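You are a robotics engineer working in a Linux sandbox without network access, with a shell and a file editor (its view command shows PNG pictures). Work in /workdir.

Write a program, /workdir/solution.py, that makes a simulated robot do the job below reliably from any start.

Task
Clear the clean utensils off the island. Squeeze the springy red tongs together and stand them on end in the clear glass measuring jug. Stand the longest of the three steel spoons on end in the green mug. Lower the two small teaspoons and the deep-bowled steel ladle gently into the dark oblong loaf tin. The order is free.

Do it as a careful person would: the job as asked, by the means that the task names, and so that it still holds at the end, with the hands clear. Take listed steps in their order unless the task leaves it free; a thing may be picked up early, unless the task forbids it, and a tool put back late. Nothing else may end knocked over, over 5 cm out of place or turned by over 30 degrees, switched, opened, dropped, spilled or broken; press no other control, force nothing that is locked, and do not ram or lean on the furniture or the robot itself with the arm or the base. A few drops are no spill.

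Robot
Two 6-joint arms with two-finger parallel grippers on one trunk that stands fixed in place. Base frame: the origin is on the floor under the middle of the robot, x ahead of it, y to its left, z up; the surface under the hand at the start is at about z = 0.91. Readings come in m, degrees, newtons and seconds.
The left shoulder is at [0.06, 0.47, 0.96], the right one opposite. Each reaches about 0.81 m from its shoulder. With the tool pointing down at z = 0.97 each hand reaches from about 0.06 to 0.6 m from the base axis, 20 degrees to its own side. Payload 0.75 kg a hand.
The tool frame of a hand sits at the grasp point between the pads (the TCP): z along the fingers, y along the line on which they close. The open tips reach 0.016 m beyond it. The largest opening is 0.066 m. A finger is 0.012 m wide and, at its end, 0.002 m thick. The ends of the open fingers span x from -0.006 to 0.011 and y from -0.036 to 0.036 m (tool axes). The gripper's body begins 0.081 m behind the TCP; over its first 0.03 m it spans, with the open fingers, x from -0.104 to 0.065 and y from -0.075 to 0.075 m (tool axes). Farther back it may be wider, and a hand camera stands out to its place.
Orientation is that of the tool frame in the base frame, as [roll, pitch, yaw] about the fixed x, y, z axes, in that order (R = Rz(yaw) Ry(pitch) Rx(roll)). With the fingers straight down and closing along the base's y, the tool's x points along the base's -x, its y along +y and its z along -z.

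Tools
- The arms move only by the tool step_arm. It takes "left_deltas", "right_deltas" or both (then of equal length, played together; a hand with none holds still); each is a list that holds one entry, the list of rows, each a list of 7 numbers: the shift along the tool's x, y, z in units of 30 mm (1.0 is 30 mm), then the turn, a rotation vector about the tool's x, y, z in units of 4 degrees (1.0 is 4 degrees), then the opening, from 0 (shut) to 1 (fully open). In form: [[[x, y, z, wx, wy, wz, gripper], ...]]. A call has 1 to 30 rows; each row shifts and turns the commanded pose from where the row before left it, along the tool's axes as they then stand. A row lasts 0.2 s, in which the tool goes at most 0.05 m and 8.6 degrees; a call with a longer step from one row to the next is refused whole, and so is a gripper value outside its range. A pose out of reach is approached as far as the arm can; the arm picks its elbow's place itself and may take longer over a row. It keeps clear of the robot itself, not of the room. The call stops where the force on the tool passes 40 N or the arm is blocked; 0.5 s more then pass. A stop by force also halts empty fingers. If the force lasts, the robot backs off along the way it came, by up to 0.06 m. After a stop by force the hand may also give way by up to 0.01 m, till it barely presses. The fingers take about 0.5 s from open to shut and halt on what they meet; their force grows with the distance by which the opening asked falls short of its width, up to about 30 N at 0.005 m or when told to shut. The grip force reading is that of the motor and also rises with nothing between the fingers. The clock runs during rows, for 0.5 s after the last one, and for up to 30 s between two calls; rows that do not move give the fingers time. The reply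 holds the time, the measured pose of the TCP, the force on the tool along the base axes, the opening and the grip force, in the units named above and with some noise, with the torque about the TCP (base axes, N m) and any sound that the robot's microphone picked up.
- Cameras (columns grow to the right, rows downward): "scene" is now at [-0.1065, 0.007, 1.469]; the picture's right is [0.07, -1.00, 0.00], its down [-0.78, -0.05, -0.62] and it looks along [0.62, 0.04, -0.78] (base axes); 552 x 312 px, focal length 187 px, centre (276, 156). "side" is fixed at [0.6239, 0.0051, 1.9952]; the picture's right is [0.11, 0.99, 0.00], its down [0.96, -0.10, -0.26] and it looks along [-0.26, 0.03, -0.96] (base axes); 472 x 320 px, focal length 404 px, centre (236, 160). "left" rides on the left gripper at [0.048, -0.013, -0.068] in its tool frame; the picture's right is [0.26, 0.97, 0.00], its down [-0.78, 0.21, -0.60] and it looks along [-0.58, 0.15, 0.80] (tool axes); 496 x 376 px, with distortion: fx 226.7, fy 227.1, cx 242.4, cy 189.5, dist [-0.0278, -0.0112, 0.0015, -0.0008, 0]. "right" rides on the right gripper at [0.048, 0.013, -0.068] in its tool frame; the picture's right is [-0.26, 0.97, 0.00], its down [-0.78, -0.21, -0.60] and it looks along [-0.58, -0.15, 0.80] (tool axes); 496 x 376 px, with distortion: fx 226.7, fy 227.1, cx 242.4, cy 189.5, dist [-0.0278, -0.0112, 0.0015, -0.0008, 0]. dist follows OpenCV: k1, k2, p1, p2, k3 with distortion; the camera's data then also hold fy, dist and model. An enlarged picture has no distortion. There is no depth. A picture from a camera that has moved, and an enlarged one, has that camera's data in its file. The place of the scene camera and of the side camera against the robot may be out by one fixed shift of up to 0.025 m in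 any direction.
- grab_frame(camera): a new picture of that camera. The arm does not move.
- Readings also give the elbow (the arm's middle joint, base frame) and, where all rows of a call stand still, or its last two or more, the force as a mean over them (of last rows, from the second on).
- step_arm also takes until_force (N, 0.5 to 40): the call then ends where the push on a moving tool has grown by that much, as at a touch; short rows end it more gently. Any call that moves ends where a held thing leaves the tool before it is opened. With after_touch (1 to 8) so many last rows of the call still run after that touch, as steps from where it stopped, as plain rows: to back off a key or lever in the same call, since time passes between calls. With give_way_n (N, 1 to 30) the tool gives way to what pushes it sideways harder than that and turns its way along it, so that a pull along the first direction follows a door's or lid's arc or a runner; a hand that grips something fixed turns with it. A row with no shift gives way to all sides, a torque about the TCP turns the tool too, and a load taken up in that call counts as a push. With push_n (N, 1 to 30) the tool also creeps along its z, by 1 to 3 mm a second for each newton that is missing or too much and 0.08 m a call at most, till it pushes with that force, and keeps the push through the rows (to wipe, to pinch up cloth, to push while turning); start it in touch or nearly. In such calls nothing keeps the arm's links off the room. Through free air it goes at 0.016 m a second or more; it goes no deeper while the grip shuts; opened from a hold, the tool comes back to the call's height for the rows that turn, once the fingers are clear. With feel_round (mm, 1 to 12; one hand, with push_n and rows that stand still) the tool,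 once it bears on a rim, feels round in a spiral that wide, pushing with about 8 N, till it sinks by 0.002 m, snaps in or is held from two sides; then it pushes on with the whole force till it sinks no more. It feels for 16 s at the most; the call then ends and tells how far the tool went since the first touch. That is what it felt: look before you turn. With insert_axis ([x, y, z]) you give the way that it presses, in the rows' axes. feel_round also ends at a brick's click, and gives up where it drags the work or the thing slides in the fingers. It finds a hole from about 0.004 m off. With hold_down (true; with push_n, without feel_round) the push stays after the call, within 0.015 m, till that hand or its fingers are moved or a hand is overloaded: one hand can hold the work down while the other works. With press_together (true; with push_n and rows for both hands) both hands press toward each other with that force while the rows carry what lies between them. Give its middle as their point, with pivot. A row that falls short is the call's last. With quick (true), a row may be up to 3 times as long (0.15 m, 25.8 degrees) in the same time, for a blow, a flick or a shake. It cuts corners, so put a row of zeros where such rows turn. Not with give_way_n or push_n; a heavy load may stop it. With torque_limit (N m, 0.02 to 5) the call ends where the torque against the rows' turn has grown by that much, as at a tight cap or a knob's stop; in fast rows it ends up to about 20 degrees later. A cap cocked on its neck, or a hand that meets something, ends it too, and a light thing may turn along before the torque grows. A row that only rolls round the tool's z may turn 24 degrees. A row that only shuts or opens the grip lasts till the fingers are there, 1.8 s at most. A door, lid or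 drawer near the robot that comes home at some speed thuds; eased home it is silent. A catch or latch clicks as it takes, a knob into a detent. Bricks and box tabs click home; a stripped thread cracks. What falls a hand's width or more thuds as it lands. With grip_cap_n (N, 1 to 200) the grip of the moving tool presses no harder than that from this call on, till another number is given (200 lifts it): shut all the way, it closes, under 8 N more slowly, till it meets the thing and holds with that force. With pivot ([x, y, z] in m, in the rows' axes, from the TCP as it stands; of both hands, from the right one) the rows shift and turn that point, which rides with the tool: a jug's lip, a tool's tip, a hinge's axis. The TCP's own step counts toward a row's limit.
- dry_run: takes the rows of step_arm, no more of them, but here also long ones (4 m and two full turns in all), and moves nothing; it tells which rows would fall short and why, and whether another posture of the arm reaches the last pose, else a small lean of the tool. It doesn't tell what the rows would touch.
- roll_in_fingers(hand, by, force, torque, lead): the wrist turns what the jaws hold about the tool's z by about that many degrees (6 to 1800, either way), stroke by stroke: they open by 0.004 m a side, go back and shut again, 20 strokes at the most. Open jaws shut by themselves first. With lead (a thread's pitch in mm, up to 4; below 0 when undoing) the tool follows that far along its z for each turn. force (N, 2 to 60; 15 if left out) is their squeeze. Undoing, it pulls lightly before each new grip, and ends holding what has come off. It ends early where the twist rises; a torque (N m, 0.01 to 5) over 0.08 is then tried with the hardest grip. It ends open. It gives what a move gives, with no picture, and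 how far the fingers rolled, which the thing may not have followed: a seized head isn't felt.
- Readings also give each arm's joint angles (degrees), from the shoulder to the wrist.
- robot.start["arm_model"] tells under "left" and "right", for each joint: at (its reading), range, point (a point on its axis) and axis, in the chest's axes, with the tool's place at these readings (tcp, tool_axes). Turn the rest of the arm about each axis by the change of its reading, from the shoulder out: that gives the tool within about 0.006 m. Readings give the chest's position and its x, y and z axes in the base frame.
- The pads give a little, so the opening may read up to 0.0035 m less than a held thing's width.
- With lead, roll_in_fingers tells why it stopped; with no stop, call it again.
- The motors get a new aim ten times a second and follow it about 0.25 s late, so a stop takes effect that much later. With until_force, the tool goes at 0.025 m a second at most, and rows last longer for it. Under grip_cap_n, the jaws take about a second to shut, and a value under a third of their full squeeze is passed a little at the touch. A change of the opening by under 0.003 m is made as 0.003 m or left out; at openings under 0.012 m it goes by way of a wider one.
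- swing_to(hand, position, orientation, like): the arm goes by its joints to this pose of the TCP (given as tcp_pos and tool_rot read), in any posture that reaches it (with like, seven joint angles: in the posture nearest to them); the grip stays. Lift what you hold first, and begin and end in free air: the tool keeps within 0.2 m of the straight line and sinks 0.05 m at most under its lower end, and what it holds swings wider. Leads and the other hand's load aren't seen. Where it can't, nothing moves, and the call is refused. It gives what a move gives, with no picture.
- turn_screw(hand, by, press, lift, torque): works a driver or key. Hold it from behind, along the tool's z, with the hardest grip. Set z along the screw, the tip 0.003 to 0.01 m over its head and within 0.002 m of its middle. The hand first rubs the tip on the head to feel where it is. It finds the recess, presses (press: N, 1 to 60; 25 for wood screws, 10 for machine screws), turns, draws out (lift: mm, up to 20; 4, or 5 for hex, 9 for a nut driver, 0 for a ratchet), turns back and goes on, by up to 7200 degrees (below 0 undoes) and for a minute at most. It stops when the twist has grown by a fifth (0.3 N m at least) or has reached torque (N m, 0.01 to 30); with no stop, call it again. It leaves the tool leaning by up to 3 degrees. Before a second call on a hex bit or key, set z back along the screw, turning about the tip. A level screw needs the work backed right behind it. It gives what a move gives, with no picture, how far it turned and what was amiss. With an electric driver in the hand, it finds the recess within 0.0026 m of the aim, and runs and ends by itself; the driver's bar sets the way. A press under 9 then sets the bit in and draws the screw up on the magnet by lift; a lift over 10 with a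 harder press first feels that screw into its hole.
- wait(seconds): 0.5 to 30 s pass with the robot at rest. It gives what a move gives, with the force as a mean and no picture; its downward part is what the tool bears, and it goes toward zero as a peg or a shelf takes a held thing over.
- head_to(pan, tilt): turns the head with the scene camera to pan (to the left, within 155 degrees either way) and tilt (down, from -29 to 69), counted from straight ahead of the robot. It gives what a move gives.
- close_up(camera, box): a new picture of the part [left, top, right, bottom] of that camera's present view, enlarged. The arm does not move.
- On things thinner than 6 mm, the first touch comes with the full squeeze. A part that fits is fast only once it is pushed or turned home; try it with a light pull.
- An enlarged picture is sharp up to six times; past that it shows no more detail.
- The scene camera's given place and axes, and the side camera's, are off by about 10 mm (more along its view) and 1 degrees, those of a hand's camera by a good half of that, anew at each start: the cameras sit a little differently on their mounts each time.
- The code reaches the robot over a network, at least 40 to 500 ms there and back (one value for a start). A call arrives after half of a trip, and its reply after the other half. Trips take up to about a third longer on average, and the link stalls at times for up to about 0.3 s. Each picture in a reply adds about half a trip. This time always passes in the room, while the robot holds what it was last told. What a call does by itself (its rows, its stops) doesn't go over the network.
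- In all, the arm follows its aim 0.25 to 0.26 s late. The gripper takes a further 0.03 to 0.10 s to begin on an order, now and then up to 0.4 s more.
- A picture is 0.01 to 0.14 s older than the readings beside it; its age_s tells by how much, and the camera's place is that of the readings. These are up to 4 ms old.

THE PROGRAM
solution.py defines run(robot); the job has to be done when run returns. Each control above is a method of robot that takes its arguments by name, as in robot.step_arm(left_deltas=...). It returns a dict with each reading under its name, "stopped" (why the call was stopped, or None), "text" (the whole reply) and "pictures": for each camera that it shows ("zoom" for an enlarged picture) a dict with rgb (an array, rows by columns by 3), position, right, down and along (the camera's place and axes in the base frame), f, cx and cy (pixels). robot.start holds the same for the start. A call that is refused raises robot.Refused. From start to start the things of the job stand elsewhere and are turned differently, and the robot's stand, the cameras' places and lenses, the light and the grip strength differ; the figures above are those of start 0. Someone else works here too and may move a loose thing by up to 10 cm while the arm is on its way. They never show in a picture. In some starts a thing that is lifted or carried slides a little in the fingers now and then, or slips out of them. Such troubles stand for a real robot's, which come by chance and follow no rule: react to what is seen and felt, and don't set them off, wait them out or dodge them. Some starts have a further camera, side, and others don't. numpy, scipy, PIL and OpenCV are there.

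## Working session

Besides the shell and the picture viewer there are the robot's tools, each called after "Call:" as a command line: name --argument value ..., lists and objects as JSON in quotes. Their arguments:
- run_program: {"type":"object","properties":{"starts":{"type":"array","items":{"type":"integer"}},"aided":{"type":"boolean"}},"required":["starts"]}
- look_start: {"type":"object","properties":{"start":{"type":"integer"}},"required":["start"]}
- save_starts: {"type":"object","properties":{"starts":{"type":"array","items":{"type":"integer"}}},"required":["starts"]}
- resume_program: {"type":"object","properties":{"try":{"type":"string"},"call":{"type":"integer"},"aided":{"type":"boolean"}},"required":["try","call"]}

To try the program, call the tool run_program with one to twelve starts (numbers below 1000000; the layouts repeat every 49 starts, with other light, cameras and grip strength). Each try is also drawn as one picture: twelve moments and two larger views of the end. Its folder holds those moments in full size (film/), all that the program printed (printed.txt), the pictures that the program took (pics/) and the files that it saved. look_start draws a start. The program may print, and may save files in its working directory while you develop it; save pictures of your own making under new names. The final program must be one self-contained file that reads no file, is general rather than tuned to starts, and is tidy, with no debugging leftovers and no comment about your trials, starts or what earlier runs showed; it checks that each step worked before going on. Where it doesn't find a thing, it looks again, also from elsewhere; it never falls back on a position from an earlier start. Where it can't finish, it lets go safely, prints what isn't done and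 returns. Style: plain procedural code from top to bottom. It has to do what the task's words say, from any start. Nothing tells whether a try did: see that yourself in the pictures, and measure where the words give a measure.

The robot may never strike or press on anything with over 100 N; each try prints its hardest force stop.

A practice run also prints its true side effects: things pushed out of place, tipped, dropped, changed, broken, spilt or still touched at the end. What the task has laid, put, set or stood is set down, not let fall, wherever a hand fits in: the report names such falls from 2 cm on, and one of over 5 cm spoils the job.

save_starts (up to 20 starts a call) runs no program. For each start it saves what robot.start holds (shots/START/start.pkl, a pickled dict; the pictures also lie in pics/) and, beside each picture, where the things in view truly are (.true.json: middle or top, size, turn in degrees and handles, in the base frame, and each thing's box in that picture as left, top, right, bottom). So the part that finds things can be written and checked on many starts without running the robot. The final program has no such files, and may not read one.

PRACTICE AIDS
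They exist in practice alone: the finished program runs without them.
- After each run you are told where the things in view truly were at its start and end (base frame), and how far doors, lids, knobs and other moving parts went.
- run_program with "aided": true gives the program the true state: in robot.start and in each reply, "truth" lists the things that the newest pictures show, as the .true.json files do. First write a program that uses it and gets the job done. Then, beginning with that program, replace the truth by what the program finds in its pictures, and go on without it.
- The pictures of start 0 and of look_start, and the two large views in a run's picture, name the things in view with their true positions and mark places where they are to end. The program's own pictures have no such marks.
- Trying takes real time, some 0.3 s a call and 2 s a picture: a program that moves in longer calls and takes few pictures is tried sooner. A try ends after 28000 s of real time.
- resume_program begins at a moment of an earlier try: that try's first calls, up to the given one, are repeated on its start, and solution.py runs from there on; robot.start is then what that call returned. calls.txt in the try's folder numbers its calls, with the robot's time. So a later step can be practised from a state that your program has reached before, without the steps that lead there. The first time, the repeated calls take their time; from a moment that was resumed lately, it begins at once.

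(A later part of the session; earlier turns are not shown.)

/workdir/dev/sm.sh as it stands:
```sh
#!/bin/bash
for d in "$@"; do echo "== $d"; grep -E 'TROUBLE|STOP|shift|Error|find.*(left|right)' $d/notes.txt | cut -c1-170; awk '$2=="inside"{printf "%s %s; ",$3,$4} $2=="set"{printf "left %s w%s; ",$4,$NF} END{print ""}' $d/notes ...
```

Call:
run_program --starts '[67,53,57,58,60]' --aided true

```text
start 67: the program ran to its end; ended at 499 s after 266 calls; force stops 0; side effects: none; picture: runs/012_start67/film.png
truly, at the start (base frame, m): tongs middle [0.405, -0.135, 0.925], turned 90.0 degrees; measuring jug top [0.58, -0.03, 0.917], turned -90.0 degrees; spoon middle [0.388, 0.257, 0.919], turned 79.0 degrees; mug top [0.55, 0.251, 0.917], turned -31.0 degrees; teaspoon middle [0.531, 0.124, 0.917], turned -1.0 degrees; loaf tin middle [0.3, -0.03, 0.945], turned -90.0 degrees; teaspoon middle [0.268, 0.185, 0.917], turned 114.0 degrees; sauce ladle middle [0.517, -0.24, 0.94], turned 60.0 degrees; mug middle [0.565, 0.242, 0.957], turned -31.0 degrees; measuring jug middle [0.58, -0.007, 0.969], turned -90.0 degrees
truly, at the end (base frame, m): tongs middle [0.624, -0.024, 1.049], turned -158.0 degrees; measuring jug top [0.58, -0.03, 0.917], turned -90.0 degrees; spoon middle [0.573, 0.236, 0.993], turned 140.0 degrees; mug top [0.55, 0.251, 0.917], turned -31.0 degrees; teaspoon middle [0.318, -0.029, 0.921], turned -82.0 degrees; loaf tin middle [0.301, -0.03, 0.945], turned -90.0 degrees; teaspoon middle [0.276, -0.019, 0.921], turned 76.0 degrees; sauce ladle middle [0.313, -0.03, 0.938], turned 84.0 degrees; sugar bowl middle [0.545, 0.5, 0.946], turned -90.0 degrees; mug middle [0.565, 0.242, 0.957], turned -31.0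 degrees; baked custard middle [0.56, 0.615, 0.934], turned -60.0 degrees
truly, parts that move: torch gas knob turns from 0 (shut) to 90 (open) degrees: 0 at the start, 0 to 0 on the way, 0 at the end; kitchen timer dial turns from 0 (shut) to 355 (open) degrees: 0 at the start, 0 to 0 on the way, 0 at the end
Setback: the left arm was stopped in row 7 (left hand): the held thing left the tool; the commanded pose is now the measured one.
Setback: the teaspoon is not where it was.

start 53: the program ran to its end; ended at 445 s after 278 calls; force stops 0; side effects: none; picture: runs/012_start53/film.png
truly, at the start (base frame, m): tongs middle [0.449, -0.188, 0.925], turned -90.0 degrees; measuring jug top [0.58, -0.08, 0.917], turned -90.0 degrees; spoon middle [0.408, 0.165, 0.919], turned 79.0 degrees; mug top [0.656, 0.088, 0.917], turned 126.0 degrees; teaspoon middle [0.476, 0.163, 0.917], turned -87.0 degrees; loaf tin middle [0.3, -0.08, 0.945], turned -90.0 degrees; teaspoon middle [0.263, 0.142, 0.917], turned -59.0 degrees; sauce ladle middle [0.532, -0.294, 0.94], turned 89.0 degrees; measuring jug middle [0.58, -0.057, 0.969], turned -90.0 degrees; mug middle [0.645, 0.102, 0.957], turned 126.0 degrees; split vanilla pod middle [0.605, 0.229, 0.912], turned -98.0 degrees
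truly, at the end (base frame, m): tongs middle [0.618, -0.057, 1.049], turned -134.0 degrees; measuring jug top [0.58, -0.08, 0.917], turned -90.0 degrees; spoon middle [0.673, 0.067, 0.993], turned 126.0 degrees; mug top [0.656, 0.088, 0.917], turned 126.0 degrees; teaspoon middle [0.325, -0.078, 0.921], turned -80.0 degrees; loaf tin middle [0.3, -0.081, 0.945], turned -90.0 degrees; teaspoon middle [0.282, -0.081, 0.921], turned -90.0 degrees; sauce ladle middle [0.3, -0.083, 0.944], turned 92.0 degrees; sugar bowl middle [0.545, 0.45, 0.946], turned -90.0 degrees; baked custard middle [0.56, 0.565, 0.934], turned -60.0 degrees; kitchen torch middle [0.535, 0.669, 0.98], turned -70.0 degrees
truly, parts that move: torch gas knob turns from 0 (shut) to 90 (open) degrees: 0 at the start, 0 to 0 on the way, 0 at the end; torch igniter slides from 0 (shut) to 5 (open) mm: -0 at the start, -0 to -0 on the way, -0 at the end; kitchen timer dial turns from 0 (shut) to 355 (open) degrees: 0 at the start, 0 to 0 on the way, 0 at the end
Setback: the teaspoon is not where it was.
Setback: the left arm was stopped in row 6 (left hand): the held thing left the tool; the commanded pose is now the measured one.

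start 57: the program ran to its end; ended at 444 s after 225 calls; force stops 0; side effects: none; picture: runs/012_start57/film.png
truly, at the start (base frame, m): tongs middle [0.405, -0.085, 0.925], turned 90.0 degrees; measuring jug top [0.58, 0.02, 0.917], turned -90.0 degrees; spoon middle [0.417, 0.219, 0.919], turned -91.0 degrees; mug top [0.518, 0.229, 0.917], turned 35.0 degrees; teaspoon middle [0.486, 0.357, 0.917], turned 178.0 degrees; loaf tin middle [0.292, -0.041, 0.945], turned -89.0 degrees; teaspoon middle [0.304, 0.2, 0.917], turned 111.0 degrees; sauce ladle middle [0.483, -0.245, 0.94], turned 82.0 degrees; mug middle [0.533, 0.239, 0.957], turned 35.0 degrees; measuring jug middle [0.58, 0.043, 0.969], turned -90.0 degrees; split vanilla pod middle [0.605, 0.329, 0.912], turned -98.0 degrees
truly, at the end (base frame, m): tongs middle [0.604, 0.015, 1.053], turned -170.0 degrees; measuring jug top [0.58, 0.02, 0.917], turned -90.0 degrees; spoon middle [0.544, 0.227, 0.993], turned 177.0 degrees; mug top [0.518, 0.229, 0.917], turned 35.0 degrees; teaspoon middle [0.31, -0.039, 0.921], turned 89.0 degrees; loaf tin middle [0.293, -0.042, 0.945], turned -90.0 degrees; teaspoon middle [0.279, -0.036, 0.924], turned 90.0 degrees; sauce ladle middle [0.289, -0.047, 0.945], turned 93.0 degrees; sugar bowl middle [0.545, 0.55, 0.946], turned -90.0 degrees; mug middle [0.533, 0.239, 0.957], turned 35.0 degrees; torch gas knob middle [0.525, 0.795, 1.058], turned to 0.0 degrees (shut 0.0, open 90.0); baked custard middle [0.56, 0.665, 0.934], turned -60.0 degrees
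truly, parts that move: torch gas knob turns from 0 (shut) to 90 (open) degrees: 0 at the start, 0 to 0 on the way, 0 at the end; kitchen timer dial turns from 0 (shut) to 355 (open) degrees: 0 at the start, 0 to 0 on the way, 0 at the end

start 58: the program ran to its end; ended at 358 s after 230 calls; force stops 0; side effects: none; picture: runs/012_start58/film.png
truly, at the start (base frame, m): tongs middle [0.424, -0.078, 0.925], turned 88.0 degrees; measuring jug top [0.58, 0.02, 0.917], turned -90.0 degrees; spoon middle [0.405, 0.261, 0.919], turned -93.0 degrees; mug top [0.658, 0.195, 0.917], turned 152.0 degrees; teaspoon middle [0.459, 0.228, 0.917], turned -89.0 degrees; loaf tin middle [0.3, 0.02, 0.945], turned -90.0 degrees; teaspoon middle [0.314, 0.227, 0.917], turned 68.0 degrees; sauce ladle middle [0.512, -0.183, 0.94], turned -90.0 degrees; measuring jug middle [0.58, 0.043, 0.969], turned -90.0 degrees
truly, at the end (base frame, m): tongs middle [0.597, 0.009, 1.053], turned 170.0 degrees; measuring jug top [0.58, 0.02, 0.917], turned -90.0 degrees; spoon middle [0.684, 0.188, 0.993], turned 172.0 degrees; mug top [0.658, 0.195, 0.917], turned 152.0 degrees; teaspoon middle [0.325, 0.02, 0.921], turned -92.0 degrees; loaf tin middle [0.298, 0.02, 0.945], turned -90.0 degrees; teaspoon middle [0.281, 0.022, 0.921], turned 100.0 degrees; sauce ladle middle [0.287, 0.028, 0.938], turned -96.0 degrees; sugar bowl middle [0.545, 0.55, 0.946], turned -90.0 degrees; split vanilla pod middle [0.605, 0.329, 0.912], turned -98.0 degrees; baked custard middle [0.56, 0.665, 0.934], turned -60.0 degrees
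truly, parts that move: kitchen timer dial turns from 0 (shut) to 355 (open) degrees: 0 at the start, 0 to 0 on the way, 0 at the end

start 60: the program ran to its end; ended at 498 s after 322 calls; force stops 1, the hardest at 40 N; side effects: measuring jug tipped; measuring jug was pushed out of place; picture: runs/012_start60/film.png
truly, at the start (base frame, m): tongs middle [0.405, -0.185, 0.925], turned 90.0 degrees; measuring jug top [0.569, -0.015, 0.917], turned 177.0 degrees; spoon middle [0.39, 0.13, 0.919], turned -90.0 degrees; mug top [0.518, 0.164, 0.917], turned 13.0 degrees; teaspoon middle [0.393, 0.307, 0.917], turned 89.0 degrees; loaf tin middle [0.287, -0.129, 0.945], turned 82.0 degrees; teaspoon middle [0.259, 0.185, 0.917], turned 92.0 degrees; sauce ladle middle [0.508, -0.299, 0.94], turned -86.0 degrees; mug middle [0.535, 0.168, 0.957], turned 13.0 degrees; measuring jug middle [0.592, -0.016, 0.969], turned 177.0 degrees; split vanilla pod middle [0.605, 0.229, 0.912], turned -98.0 degrees
truly, at the end (base frame, m): tongs middle [0.411, -0.172, 0.925], turned 86.0 degrees; measuring jug top [0.594, 0.031, 0.949], turned 146.0 degrees; spoon middle [0.542, 0.155, 0.993], turned 170.0 degrees; mug top [0.516, 0.165, 0.917], turned 13.0 degrees; teaspoon middle [0.312, -0.133, 0.924], turned -97.0 degrees; loaf tin middle [0.284, -0.13, 0.945], turned 82.0 degrees; teaspoon middle [0.267, -0.132, 0.922], turned -101.0 degrees; sauce ladle middle [0.286, -0.128, 0.944], turned -95.0 degrees; sugar bowl middle [0.545, 0.45, 0.946], turned -90.0 degrees; torch gas knob middle [0.525, 0.695, 1.058], turned to 0.0 degrees (shut 0.0, open 90.0); torch igniter middle [0.514, 0.725, 1.03], slid to -0.0 (shut 0.0, open 0.005);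 baked custard middle [0.56, 0.565, 0.934], turned -60.0 degrees; kitchen torch middle [0.534, 0.669, 0.98], turned -70.0 degrees; mug middle [0.533, 0.169, 0.957], turned 13.0 degrees
truly, parts that move: torch gas knob turns from 0 (shut) to 90 (open) degrees: 0 at the start, 0 to 0 on the way, 0 at the end; torch igniter slides from 0 (shut) to 5 (open) mm: -0 at the start, -0 to -0 on the way, -0 at the end; kitchen timer dial turns from 0 (shut) to 355 (open) degrees: 0 at the start, 0 to 0 on the way, 0 at the end
Setback: the jug is not where it was.
Setback: the right arm was stopped in row 9 (right hand): the force on the tool passed its limit at 40 N (the readings are from after the stop); the commanded pose is now the measured one.
Not done: the tongs has not been put in the jug.
```

```bash
cd /workdir; dev/sm.sh runs/012*; grep -v ' lower ' runs/012_start60/notes.txt | tail -70 | cut -c1-200; grep sidestep runs/012*/notes.txt | cut -c1-150; grep cpu runs/012*/notes.txt
```

```text
== runs/012_start53
58 TROUBLE the teaspoon is not where it was
120 STOP stopped in row 6 (left hand): the held thing left the tool; the commanded pose is now the measured one
120 TROUBLE the left arm was stopped in row 6 (left hand): the held thing left the tool; the commanded pose is now the measured one
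left 0.008 w0.0062; teaspoon 0.59; left 0.0092 w0.0025; teaspoon 0.87; left 0.0093 w0.013; ladle 0.64; left -0.0011 w0.0087; spoon 0.41; left 0.0095 w0.0118; tongs 0.88; 
== runs/012_start57
left 0.0121 w0.0059; teaspoon 0.52; left 0.0111 w0.0059; teaspoon 0.52; left 0.016 w0.0126; ladle 0.62; left -0.0017 w0.0089; spoon 0.56; left 0.0064 w0.0118; tongs 0.91; 
== runs/012_start58
left 0.0101 w0.0062; teaspoon 0.87; left 0.0095 w0.0062; teaspoon 0.58; left 0.008 w0.0081; ladle 0.34; left 0.001 w0.009; spoon 0.45; left 0.0086 w0.0118; tongs 0.9; 
== runs/012_start60
225 TROUBLE the jug is not where it was
228 STOP stopped in row 9 (right hand): the force on the tool passed its limit at 40 N (the readings are from after the stop); the commanded pose is now the measured one
228 TROUBLE the right arm was stopped in row 9 (right hand): the force on the tool passed its limit at 40 N (the readings are from after the stop); the commanded pose is 
245 find jug right [] [] None
248 find jug right [(0.35)] [(0.34)] (array([0.655, 0.064, 0.91 ]), 0)
251 find jug right [(0.26)] [(0.32)] (array([ 0.695, -0.248,  0.91 ]), 0)
254 find jug left [] [] None
259 find jug right [(0.36), (0.28)] [(0.32), (0.25)] (array([0.636, 0.062, 0.91 ]), 0)
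263 find jug left [(0.27)] [(0.22)] (array([ 0.755, -0.299,  0.91 ]), 0)
266 find jug right [] [] None
269 find jug left [] [] None
272 find jug right [] [] None
275 find jug right [(0.3)] [(0.31)] (array([0.653, 0.063, 0.91 ]), 0)
278 find jug right [(0.3)] [(0.32)] (array([ 0.697, -0.248,  0.91 ]), 0)
281 find jug left [] [] None
286 find jug right [(0.37), (0.29)] [(0.33), (0.26)] (array([0.635, 0.061, 0.91 ]), 0)
289 find jug left [] [] None
292 find jug right [] [] None
295 find jug left [] [] None
298 find jug right [] [] None
301 find jug right [(0.31)] [(0.3)] (array([0.662, 0.061, 0.91 ]), 0)
305 find jug right [(0.3), (0.3)] [(0.27), (0.28)] (array([ 0.671, -0.248,  0.91 ]), 0)
308 find jug left [] [] None
313 find jug right [(0.38), (0.29)] [(0.33), (0.26)] (array([0.635, 0.06 , 0.91 ]), 0)
316 find jug left [] [] None
319 find jug right [] [] None
322 find jug left [] [] None
left 0.0088 w0.0063; teaspoon 0.79; left 0.0079 w0.0067; teaspoon 0.88; left 0.0068 w0.013; ladle 0.64; left 0.0001 w0.0092; spoon 0.46; 
== runs/012_start67
103 STOP stopped in row 7 (left hand): the held thing left the tool; the commanded pose is now the measured one
103 TROUBLE the left arm was stopped in row 7 (left hand): the held thing left the tool; the commanded pose is now the measured one
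118 TROUBLE the teaspoon is not where it was
188 STOP stopped in row 4 (right hand): the held thing left the tool; the commanded pose is now the measured one
left 0.0088 w0.0058; teaspoon 0.55; left 0.011 w0.0061; teaspoon 0.72; left 0.0064 w0.0058; ladle 0.67; left 0.0006 w0.0089; spoon 0.55; left 0.0146 w0.012; tongs 0.69; 
166 there jug 0.63 1.0 0.0011
166 there spoon 0.7 1.0 0.0009
166 plan spoon 1.2 0.3 ('left', 1, (-0.029), array([-6., -0., -0.]))
171 sidestep [0. 0. 0.] 0.0 0.0 0.0304 0.0304
173 look 0.01 spoon 0.72 3.141592653589793 [-0.0012  0.0006  0.    ]
175 look 0.004 spoon 0.75 3.141592653589793 [-0.0004  0.      0.    ]
176 down [ 0.0009 -0.0016  0.0014]
177 down [-0.0005  0.0011  0.0003]
181 relieved 0.0036 11.3
181 touch 0.0029 [0.0006 0.0009 0.0019]
182 shut 0.009 [ 0.0011 -0.0006  0.0003]
182 sidestep [0. 0. 0.] 0.0 0.0 0.0226 0.0226
185 held spoon 3.141592653589793 0.0088 1.25 1.16 [-3.  2. -1.  0. -0.]
185 placing 1.3 [-0.271  0.367 -0.001]
188 held spoon 3.141592653589793 0.0088 0.94 0.78 [ 1. -3. -2.  5.  1.]
188 there mug 0.87 1.0 0.0012
189 in [-0.0013 -0.0017 -0.0006] -7.9 0.0088
190 in [0.0017 0.0017 0.0005] 5.8 0.0088
191 in [-0.0004 -0.0005  0.001 ] -0.3 0.0088
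197 set down 0.0001 [-0.0009 -0.0022 -0.0059] 0.0092
202 inside spoon 0.46 [0.098 0.177 0.021]
205 there tin 0.77 1.0 0.0035
205 there tongs 0.88 0.73 0.0015
205 there jug 0.63 1.0 0.0011
205 plan tongs 2.9 0.4 ('right', 1, (-0.024), array([ 4., -2., -1.]))
210 sidestep [0. 0. 0.] 0.0 0.0 0.031 0.031
212 look 0.01 tongs 0.64 0 [-0.0036  0.0109  0.    ]
214 look 0.004 tongs 0.66 0 [-0.0005 -0.0049  0.    ]
215 down [-0.001   0.0026  0.    ]
216 down [ 0.0017 -0.0023 -0.001 ]
218 touch 0.0006 [ 0.0015 -0.0032  0.0057]
219 shut 0.012 [-0.0005  0.     -0.0008]
219 sidestep [0. 0. 0.] 0.0 0.0 0.0304 0.0304
222 held tongs 0 0.012 1.1 1.02 [-1. -0. -3. -0. -0.]
222 placing 1.9 [0.434 0.22  0.004]
225 held tongs 0 0.0118 0.52 0.29 [-6.  1. -0. 57. -0.]
225 there jug 0.08 0.95 0.0143
225 there jug 0.22 0.86 0.0223
225 TROUBLE the jug is not where it was
228 STOP stopped in row 9 (right hand): the force on the tool passed its limit at 40 N (the readings are from after the stop); the commanded pose is now the measured one
228 TROUBLE the right arm was stopped in row 9 (right hand): the force on the tool passed its limit at 40 N (the readings are from after the stop); the commanded pose is now the measured one
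239 there tin 0.77 1.0 0.0031
239 there tongs 0.89 0.69 0.0119
240 find tongs None [(0.84), (0.82), (0.65), (0.62)] [(0.92)] (array([ 0.437, -0.177,  0.91 ]), 0)
243 find jug None [(0.3), (0.29), (0.28), (0.28)] [(0.26), (0.27), (0.26)] (array([0.689, 0.207, 0.91 ]), 0)
245 find jug right [] [] None
248 find jug right [(0.35)] [(0.34)] (array([0.655, 0.064, 0.91 ]), 0)
251 find jug right [(0.26)] [(0.32)] (array([ 0.695, -0.248,  0.91 ]), 0)
254 find jug left [] [] None
259 find jug right [(0.36), (0.28)] [(0.32), (0.25)] (array([0.636, 0.062, 0.91 ]), 0)
263 find jug left [(0.27)] [(0.22)] (array([ 0.755, -0.299,  0.91 ]), 0)
266 find jug right [] [] None
269 find jug left [] [] None
272 find jug right [] [] None
275 find jug right [(0.3)] [(0.31)] (array([0.653, 0.063, 0.91 ]), 0)
278 find jug right [(0.3)] [(0.32)] (array([ 0.697, -0.248,  0.91 ]), 0)
281 find jug left [] [] None
286 find jug right [(0.37), (0.29)] [(0.33), (0.26)] (array([0.635, 0.061, 0.91 ]), 0)
289 find jug left [] [] None
292 find jug right [] [] None
295 find jug left [] [] None
298 find jug right [] [] None
301 find jug right [(0.31)] [(0.3)] (array([0.662, 0.061, 0.91 ]), 0)
305 find jug right [(0.3), (0.3)] [(0.27), (0.28)] (array([ 0.671, -0.248,  0.91 ]), 0)
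308 find jug left [] [] None
313 find jug right [(0.38), (0.29)] [(0.33), (0.26)] (array([0.635, 0.06 , 0.91 ]), 0)
316 find jug left [] [] None
319 find jug right [] [] None
322 find jug left [] [] None
323 cpu 97.424076522
runs/012_start53/notes.txt:54 sidestep [0. 0. 0.] 0.0 0.0 0.035 0.035
runs/012_start53/notes.txt:69 sidestep [0. 0. 0.] 0.0 0.0 0.035 0.035
runs/012_start53/notes.txt:80 sidestep [0. 0. 0.] 0.0 0.0 0.0318 0.0318
runs/012_start53/notes.txt:107 sidestep [0. 0. 0.] 0.0 0.0 0.035 0.035
runs/012_start53/notes.txt:119 sidestep [0. 0. 0.] 0.0051 0.0051 0.0089 0.0089
runs/012_start53/notes.txt:132 sidestep [0. 0. 0.] 0.0 0.0 0.035 0.035
runs/012_start53/notes.txt:144 sidestep [ 0.006 -0.024  0.   ] 0.0075 0.0 0.0025 0.0101
runs/012_start53/notes.txt:171 sidestep [0. 0. 0.] 0.0 0.0 0.033 0.033
runs/012_start53/notes.txt:182 sidestep [0. 0. 0.] 0.0 0.0 0.035 0.035
runs/012_start53/notes.txt:208 sidestep [0. 0. 0.] 0.0 0.0 0.035 0.035
runs/012_start53/notes.txt:219 sidestep [0. 0. 0.] 0.0 0.0 0.035 0.035
runs/012_start53/notes.txt:249 sidestep [0. 0. 0.] 0.0 0.0 0.0242 0.0242
runs/012_start53/notes.txt:258 sidestep [0. 0. 0.] 0.0 0.0 0.035 0.035
runs/012_start57/notes.txt:53 sidestep [0. 0. 0.] 0.0 0.0 0.0315 0.0315
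runs/012_start57/notes.txt:63 sidestep [0. 0. 0.] 0.0 0.0 0.0217 0.0217
runs/012_start57/notes.txt:88 sidestep [0. 0. 0.] 0.0 0.0 0.035 0.035
runs/012_start57/notes.txt:98 sidestep [0. 0. 0.] 0.0 0.0 0.035 0.035
runs/012_start57/notes.txt:123 sidestep [0. 0. 0.] 0.0 0.0 0.035 0.035
runs/012_start57/notes.txt:133 sidestep [0. 0. 0.] 0.0 0.0 0.0323 0.0323
runs/012_start57/notes.txt:158 sidestep [0. 0. 0.] 0.0 0.0 0.0139 0.0139
runs/012_start57/notes.txt:168 sidestep [0. 0. 0.] 0.0 0.0 0.014 0.014
runs/012_start57/notes.txt:195 sidestep [0. 0. 0.] 0.0 0.0 0.0202 0.0202
runs/012_start57/notes.txt:204 sidestep [0. 0. 0.] 0.0 0.0 0.0327 0.0327
runs/012_start58/notes.txt:53 sidestep [0. 0. 0.] 0.0 0.0 0.0344 0.0344
runs/012_start58/notes.txt:63 sidestep [0. 0. 0.] 0.0 0.0 0.025 0.025
runs/012_start58/notes.txt:90 sidestep [0. 0. 0.] 0.0 0.0 0.035 0.035
runs/012_start58/notes.txt:100 sidestep [0. 0. 0.] 0.005 0.005 0.013 0.013
runs/012_start58/notes.txt:126 sidestep [0. 0. 0.] 0.0 0.0 0.035 0.035
runs/012_start58/notes.txt:137 sidestep [0. 0. 0.] 0.0 0.0 0.035 0.035
runs/012_start58/notes.txt:161 sidestep [0. 0. 0.] 0.0 0.0 0.035 0.035
runs/012_start58/notes.txt:171 sidestep [0. 0. 0.] 0.0 0.0 0.035 0.035
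runs/012_start58/notes.txt:199 sidestep [0. 0. 0.] 0.0 0.0 0.0252 0.0252
runs/012_start58/notes.txt:208 sidestep [0. 0. 0.] 0.0 0.0 0.0315 0.0315
runs/012_start60/notes.txt:54 sidestep [0. 0. 0.] 0.0 0.0 0.035 0.035
runs/012_start60/notes.txt:65 sidestep [0. 0. 0.] 0.0004 0.0004 0.008 0.008
runs/012_start60/notes.txt:93 sidestep [0. 0. 0.] 0.0 0.0 0.035 0.035
runs/012_start60/notes.txt:104 sidestep [0. 0. 0.] 0.0 0.0 0.0226 0.0226
runs/012_start60/notes.txt:132 sidestep [0. 0. 0.] 0.0 0.0 0.035 0.035
runs/012_start60/notes.txt:144 sidestep [0. 0. 0.] 0.0 0.0 0.035 0.035
runs/012_start60/notes.txt:171 sidestep [0. 0. 0.] 0.0 0.0 0.0304 0.0304
runs/012_start60/notes.txt:182 sidestep [0. 0. 0.] 0.0 0.0 0.0226 0.0226
runs/012_start60/notes.txt:210 sidestep [0. 0. 0.] 0.0 0.0 0.031 0.031
runs/012_start60/notes.txt:219 sidestep [0. 0. 0.] 0.0 0.0 0.0304 0.0304
runs/012_start67/notes.txt:54 sidestep [0. 0. 0.] 0.0 0.0 0.035 0.035
runs/012_start67/notes.txt:65 sidestep [0. 0. 0.] 0.0 0.0 0.0241 0.0241
runs/012_start67/notes.txt:91 sidestep [0. 0. 0.] 0.0 0.0 0.0315 0.0315
runs/012_start67/notes.txt:102 sidestep [0. 0. 0.] 0.0 0.0 0.0186 0.0186
runs/012_start67/notes.txt:114 sidestep [0. 0. 0.] 0.0 0.0 0.035 0.035
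runs/012_start67/notes.txt:129 sidestep [0. 0. 0.] 0.0 0.0 0.035 0.035
runs/012_start67/notes.txt:140 sidestep [0. 0. 0.] 0.0 0.0 0.0175 0.0175
runs/012_start67/notes.txt:166 sidestep [0. 0. 0.] 0.0 0.0 0.035 0.035
runs/012_start67/notes.txt:176 sidestep [0. 0. 0.] 0.0 0.0 0.035 0.035
runs/012_start67/notes.txt:201 sidestep [0. 0. 0.] 0.0 0.0 0.035 0.035
runs/012_start67/notes.txt:212 sidestep [0. 0. 0.] 0.0 0.0 0.035 0.035
runs/012_start67/notes.txt:238 sidestep [0. 0. 0.] 0.0 0.0 0.0228 0.0228
runs/012_start67/notes.txt:246 sidestep [0. 0. 0.] 0.0 0.0 0.027 0.027
runs/012_start53/notes.txt:279 cpu 115.330245789
runs/012_start57/notes.txt:226 cpu 78.505104877
runs/012_start58/notes.txt:231 cpu 89.081504274
runs/012_start60/notes.txt:323 cpu 97.424076522
runs/012_start67/notes.txt:267 cpu 104.07817017
```

View /workdir/runs/012_start60/film.png

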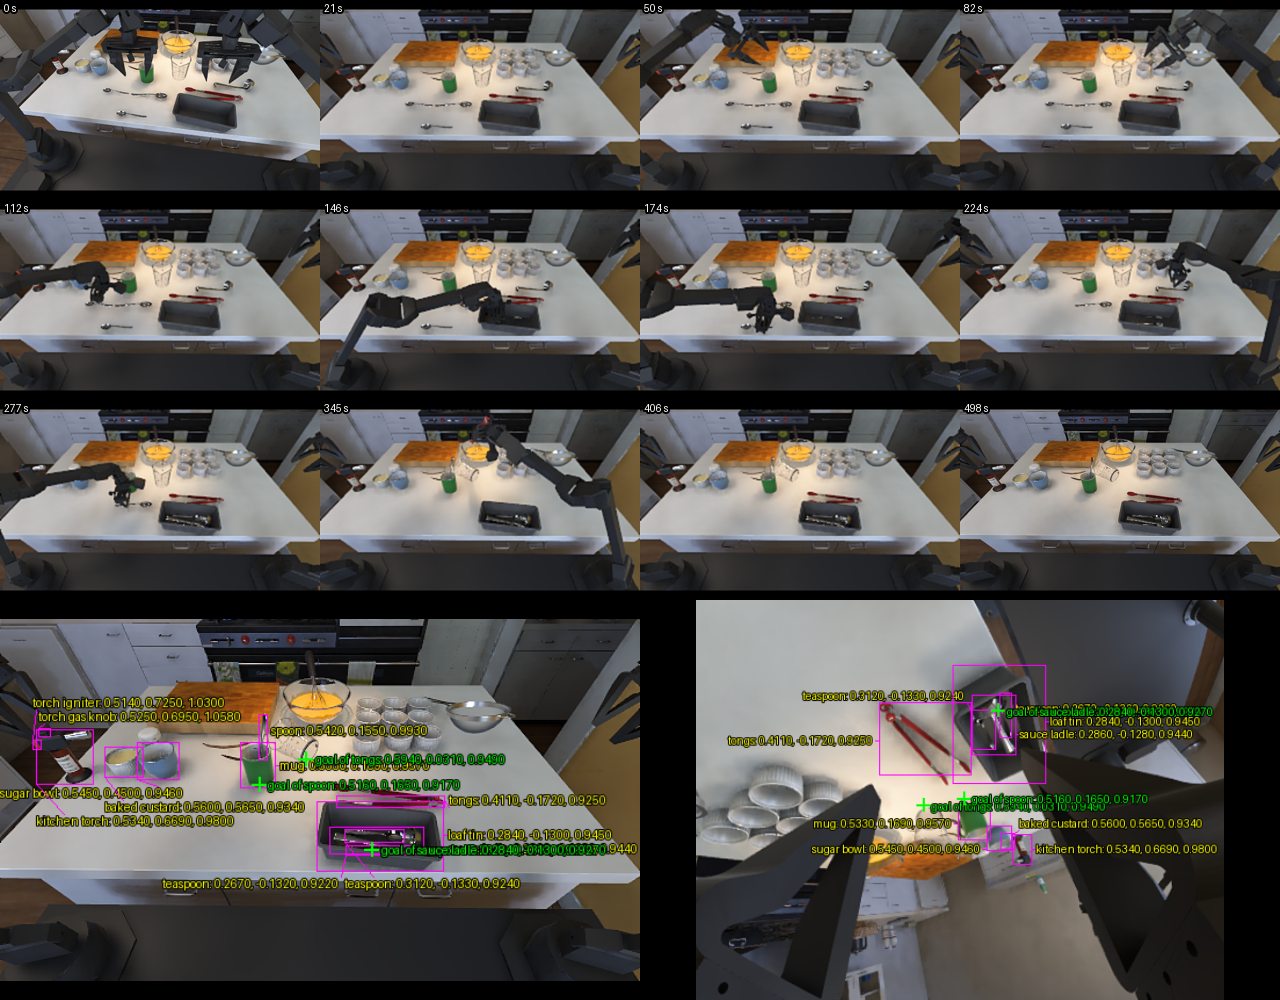

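```bash
cd /workdir && export OMP_NUM_THREADS=1; cat dev/hv.py dev/tr.py dev/tt.py; python dev/tr.py runs/012_start60 216 232; python dev/tt.py runs/012_start60 | tail -20; ls runs/012_start60/film
```

```text
# held views with fits: python dev/hv.py run idx...
exec(open('dev/v1.py').read())
L=load(sys.argv[1]); H=[l[2] for l in L if l[0]=='keep' and l[1]=='held']; ims=[]
print([(i,h['kind']) for i,h in enumerate(H)])
for i in map(int,sys.argv[2:]):
    h=H[i]; model=TONGS_SHUT if h['kind']=='tongs' else MODELS[h['kind']][h['roll']]
    for v in h['views']:
        im=v.rgb[:,:,::-1].copy()
        for g,c in ((h['grip'],(255,0,0)),(h['fit'],(0,255,255))):
            for u in pixels_of(v,carried(h['tool']@g,body_points(model))): cv2.circle(im,(int(u[0]),int(u[1])),1,c,-1)
        im[v.seen==0]=im[v.seen==0]*0.7+40
        ims.append(im)
sheet(ims,2,sc=1.4)
# trace of calls: python dev/tr.py rundir first last
import pickle,sys,numpy as np
from scipy.spatial.transform import Rotation as R
np.set_printoptions(precision=1,suppress=True,linewidth=220)
L=[l for l in pickle.load(open(sys.argv[1]+'/log.pkl','rb')) if l[0]!='keep']
prev=None
for i,(n,kw,r) in enumerate(L):
    if int(sys.argv[2])<=i+1<=int(sys.argv[3]):
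        if n=='step_arm':
            h='left' if 'left_deltas' in kw else 'right'; rows=np.array(kw[h+'_deltas'][0])
            Rm=R.from_euler('xyz',prev[h+'_tool_rot'],degrees=True).as_matrix()
            print(i+1,h[0],'n%2d'%len(rows),'cmd',Rm@rows[:,:3].sum(0)*30,'got',(np.array(r[h+'_tcp_pos'])-prev[h+'_tcp_pos'])*1000,'z%.4f'%r[h+'_tcp_pos'][2],'F',np.array(r[h+'_wrist_force']),'w%.4f'%r[h+'_width'],'g',r[h+'_grip_force'],'t%.1f'%(r['time_s']-prev['time_s']),{k:v for k,v in kw.items() if 'deltas' not in k} or '',(r['stopped'] or '')[:int(sys.argv[4]) if len(sys.argv)>4 else 60])
        else: print(i+1,n,kw)
    if 'left_tcp_pos' in r: prev=r
# truth changes through a run
import pickle,sys,numpy as np
L=[l for l in pickle.load(open(sys.argv[1]+'/log.pkl','rb')) if l[0]!='keep']
known=[]
for i,(n,kw,r) in enumerate(L):
    for t in r.get('truth',[]):
        if t['name'] in ('teaspoon','spoon','tongs','sauce ladle','loaf tin','mug','measuring jug'):
            c=np.array(t.get('centre',t.get('top'))); key=t['name']+('' if 'centre' in t else ' top')
            if not any(k==key and np.linalg.norm(c-p)<0.002 for k,p in known):
                known.append((key,c))
                if i: print(i+1,n,key,c,t.get('yaw'),t.get('size'))
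216 r n 4 cmd [  2.4  -4.4 -16.9] got [  2.   -4.6 -18.4] z0.9360 F [2.7 1.9 5.3] w0.0600 g 0.1 t1.4 {'grip_cap_n': 7} 
217 r n 4 cmd [-0.   0.  -5.6] got [-0.3 -0.8 -5.3] z0.9307 F [2.3 1.3 5.6] w0.0600 g 0.1 t1.4 {'grip_cap_n': 7} 
218 r n 3 cmd [-0.   0.  -1.8] got [ 0.  -0.1 -0.6] z0.9301 F [2.3 2.1 6.4] w0.0600 g 0.0 t1.2 {'grip_cap_n': 7} 
219 r n 1 cmd [0. 0. 0.] got [-0.2 -0.2 -1.3] z0.9288 F [-3.8 -2.5  5.4] w0.0120 g 23.4 t1.6 {'grip_cap_n': 200} 
220 r n 8 cmd [ -0.4   3.7 131.4] got [ -0.7   1.2 108.6] z1.0374 F [ 1.7  1.9 -9.2] w0.0120 g 23.5 t2.3 {'grip_cap_n': 200} 
221 close_up {'camera': 'scene', 'box': [247, 76, 444, 187]}
222 close_up {'camera': 'left', 'box': [154, 118, 275, 209]}
223 r n26 cmd [331.6  11.1  44.4] got [172.8 201.5 179.6] z1.2170 F [18.1 21.2  4.9] w0.0118 g 24.0 t7.1 {'grip_cap_n': 200} 
224 close_up {'camera': 'scene', 'box': [192, 40, 368, 139]}
225 close_up {'camera': 'left', 'box': [208, 132, 351, 240]}
226 r n 3 cmd [ 0. -0.  0.] got [-0.1  0.3 -0.8] z1.2162 F [17.4 20.1  3.5] w0.0115 g 23.8 t2.1 {'grip_cap_n': 200} 
227 r n30 cmd [ 169.4 -298.1  335.7] got [ -68.1 -233.3  -30.8] z1.1854 F [20.9 19.  13.2] w0.0118 g 24.2 t6.6 {'grip_cap_n': 200} 
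228 r n 9 cmd [ -22.1   23.3 -223. ] got [ -75.8   12.1 -154.1] z1.0313 F [ 2.7  1.4 -7.6] w0.0090 g 24.3 t2.5 {'grip_cap_n': 200} stopped in row 9 (right hand): the force on the tool passed 
229 r n 3 cmd [-2.4 -2.2 19. ] got [-0.6 -3.4 21.5] z1.0528 F [ 4.5  3.7 -5.8] w0.0090 g 24.4 t1.2 {'grip_cap_n': 200} 
230 r n15 cmd [ -2.5  29.2 -70.2] got [-26.2  24.4 -65. ] z0.9878 F [15.7 11.6  2.7] w0.0090 g 24.3 t3.7 {'grip_cap_n': 200} 
231 r n 6 cmd [  1.8  -5.3 -61.7] got [  1.2  -5.6 -45. ] z0.9428 F [1.7 0.1 6.8] w0.0090 g 23.7 t1.9 {'grip_cap_n': 200} 
232 r n 4 cmd [ 0.  -0.  -5.7] got [-0.3  0.  -5.6] z0.9372 F [ 1.8 -0.6  6.3] w0.0090 g 23.8 t1.3 {'grip_cap_n': 200} 
192 step_arm spoon [0.542 0.154 1.009] 169.0 [0.189, 0.039, 0.018]
193 step_arm spoon [0.541 0.155 1.003] 169.0 [0.189, 0.039, 0.018]
194 step_arm spoon [0.541 0.154 1.   ] 169.0 [0.189, 0.039, 0.018]
195 step_arm spoon [0.539 0.154 0.996] 170.0 [0.189, 0.039, 0.018]
197 step_arm mug top [0.516 0.164 0.917] 13.0 [0.051, 0.051]
198 step_arm spoon [0.542 0.154 0.993] 169.0 [0.189, 0.039, 0.018]
199 step_arm mug [0.533 0.169 0.957] 13.0 [0.116, 0.078, 0.095]
219 step_arm tongs [ 0.423 -0.185  0.925] 83.0 [0.269, 0.045, 0.03]
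220 step_arm tongs [ 0.422 -0.185  1.033] 82.0 [0.269, 0.045, 0.03]
223 step_arm tongs [0.615 0.008 1.184] 33.0 [0.269, 0.045, 0.03]
223 step_arm measuring jug top [0.594 0.031 0.949] 146.0 [0.055, 0.055]
223 step_arm measuring jug [0.642 0.06  0.946] 146.0 [0.155, 0.109, 0.118]
227 step_arm tongs [ 0.547 -0.222  1.161] 24.0 [0.269, 0.045, 0.03]
228 step_arm tongs [ 0.457 -0.19   1.02 ] 68.0 [0.269, 0.045, 0.03]
229 step_arm tongs [ 0.457 -0.193  1.042] 67.0 [0.269, 0.045, 0.03]
230 step_arm tongs [ 0.426 -0.167  0.981] 79.0 [0.269, 0.045, 0.03]
231 step_arm tongs [ 0.427 -0.172  0.948] 80.0 [0.269, 0.045, 0.03]
232 step_arm tongs [ 0.426 -0.172  0.944] 80.0 [0.269, 0.045, 0.03]
233 step_arm tongs [ 0.426 -0.172  0.94 ] 80.0 [0.269, 0.045, 0.03]
234 step_arm tongs [ 0.411 -0.172  0.925] 86.0 [0.269, 0.045, 0.03]
00_0s.png
01_21s.png
02_50s.png
03_82s.png
04_112s.png
05_146s.png
06_174s.png
07_224s.png
08_277s.png
09_345s.png
10_406s.png
11_498s.png
```

```bash
cd /workdir && export OMP_NUM_THREADS=1; python dev/hv.py runs/012_start60 8 9; cat dev/v1.py
```

```text
[(0, 'teaspoon'), (1, 'teaspoon'), (2, 'teaspoon'), (3, 'teaspoon'), (4, 'ladle'), (5, 'ladle'), (6, 'spoon'), (7, 'spoon'), (8, 'tongs'), (9, 'tongs')]
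import sys,glob,pickle,time
exec(''.join(open(f).read() for f in sorted(glob.glob('src/p[1-9].py'))))
def note(*a): print('   ',*a)
def keep(*a,**k): pass
np.set_printoptions(precision=1,suppress=True,linewidth=200)
NAMES={'loaf tin':'tin','mug':'mug','tongs':'tongs','measuring jug':'jug','sauce ladle':'ladle','spoon':'spoon','teaspoon':'teaspoon'}
def truths(lists):
    T={}
    for L in lists:
        for t in L:
            k=NAMES.get(t['name'])
            if k in ROUND:
                if 'top' in t: T[k]=new_thing(k,pose(*t['top'][:2],TABLE,yaw=radians(t['yaw'])))
            elif k and 'centre' in t:
                P=pose(*t['centre'][:2],TABLE,yaw=radians(t['yaw']))
                if k=='tongs': P=P@pose(-0.0075,-0.0145)
                T[k+str(np.round(t['centre'][:2],2))]=new_thing(k,P)
    return list(T.values())
def draw(view,things,col=(0,255,255),im=None):
    if im is None: im=view.rgb[:,:,::-1].copy()
    for t in things:
        for u in pixels_of(view,outline(view,t)):
            if abs(u).max()<3000: cv2.circle(im,(int(u[0]),int(u[1])),1,col,-1)
    return im
def sheet(ims,n,f='dev/m.png',sc=1):
    H=max(i.shape[0] for i in ims);W=max(i.shape[1] for i in ims)
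    ims=[cv2.copyMakeBorder(i,0,H-i.shape[0],0,W-i.shape[1],0) for i in ims]
    while len(ims)%n: ims.append(ims[0]*0)
    cv2.imwrite(f,cv2.resize(np.vstack([np.hstack(ims[i:i+n]) for i in range(0,len(ims),n)]),None,fx=sc,fy=sc,interpolation=cv2.INTER_AREA if sc<1 else cv2.INTER_CUBIC))
def joints_of(h,r): return radians(np.delete(r[h+'_joint angles'],2))*JOINT_SIGNS[h]+JOINT_ZEROS
def read_pose(h,r): return pose(*r[h+'_tcp_pos'],*radians(r[h+'_tool_rot']))
def revive(v):
    v.cues=cue_maps(v.rgb); v.widened={}; return v
def load(d):
    L=pickle.load(open(d+'/log.pkl','rb'))
    for l in L:
        if l[0]=='keep':
            for t in l[2].get('things',[])+[l[2].get('vessel',SimpleNamespace())]: t.roll=getattr(t,'roll',0)
    return L
def map_to_truth(L):
    M=[l[2]['things'] for l in L if l[0]=='keep' and l[1]=='map'][0]; T=truths([l[2].get('truth',[]) for l in L[:12] if l[0]!='keep'])
    P=[(place_of(t.pose),min([place_of(u.pose) for u in T if u.kind==t.kind],key=lambda p:norm(p-place_of(t.pose)))) for t in M if any(u.kind==t.kind for u in T)]
    A,B=np.array(P).transpose(1,0,2); a,b=A-A.mean(0),B-B.mean(0)
    th=np.arctan2((a[:,0]*b[:,1]-a[:,1]*b[:,0]).sum(),(a[:,:2]*b[:,:2]).sum())
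    return pose(*B.mean(0))@pose(yaw=th)@pose(*-A.mean(0))
```

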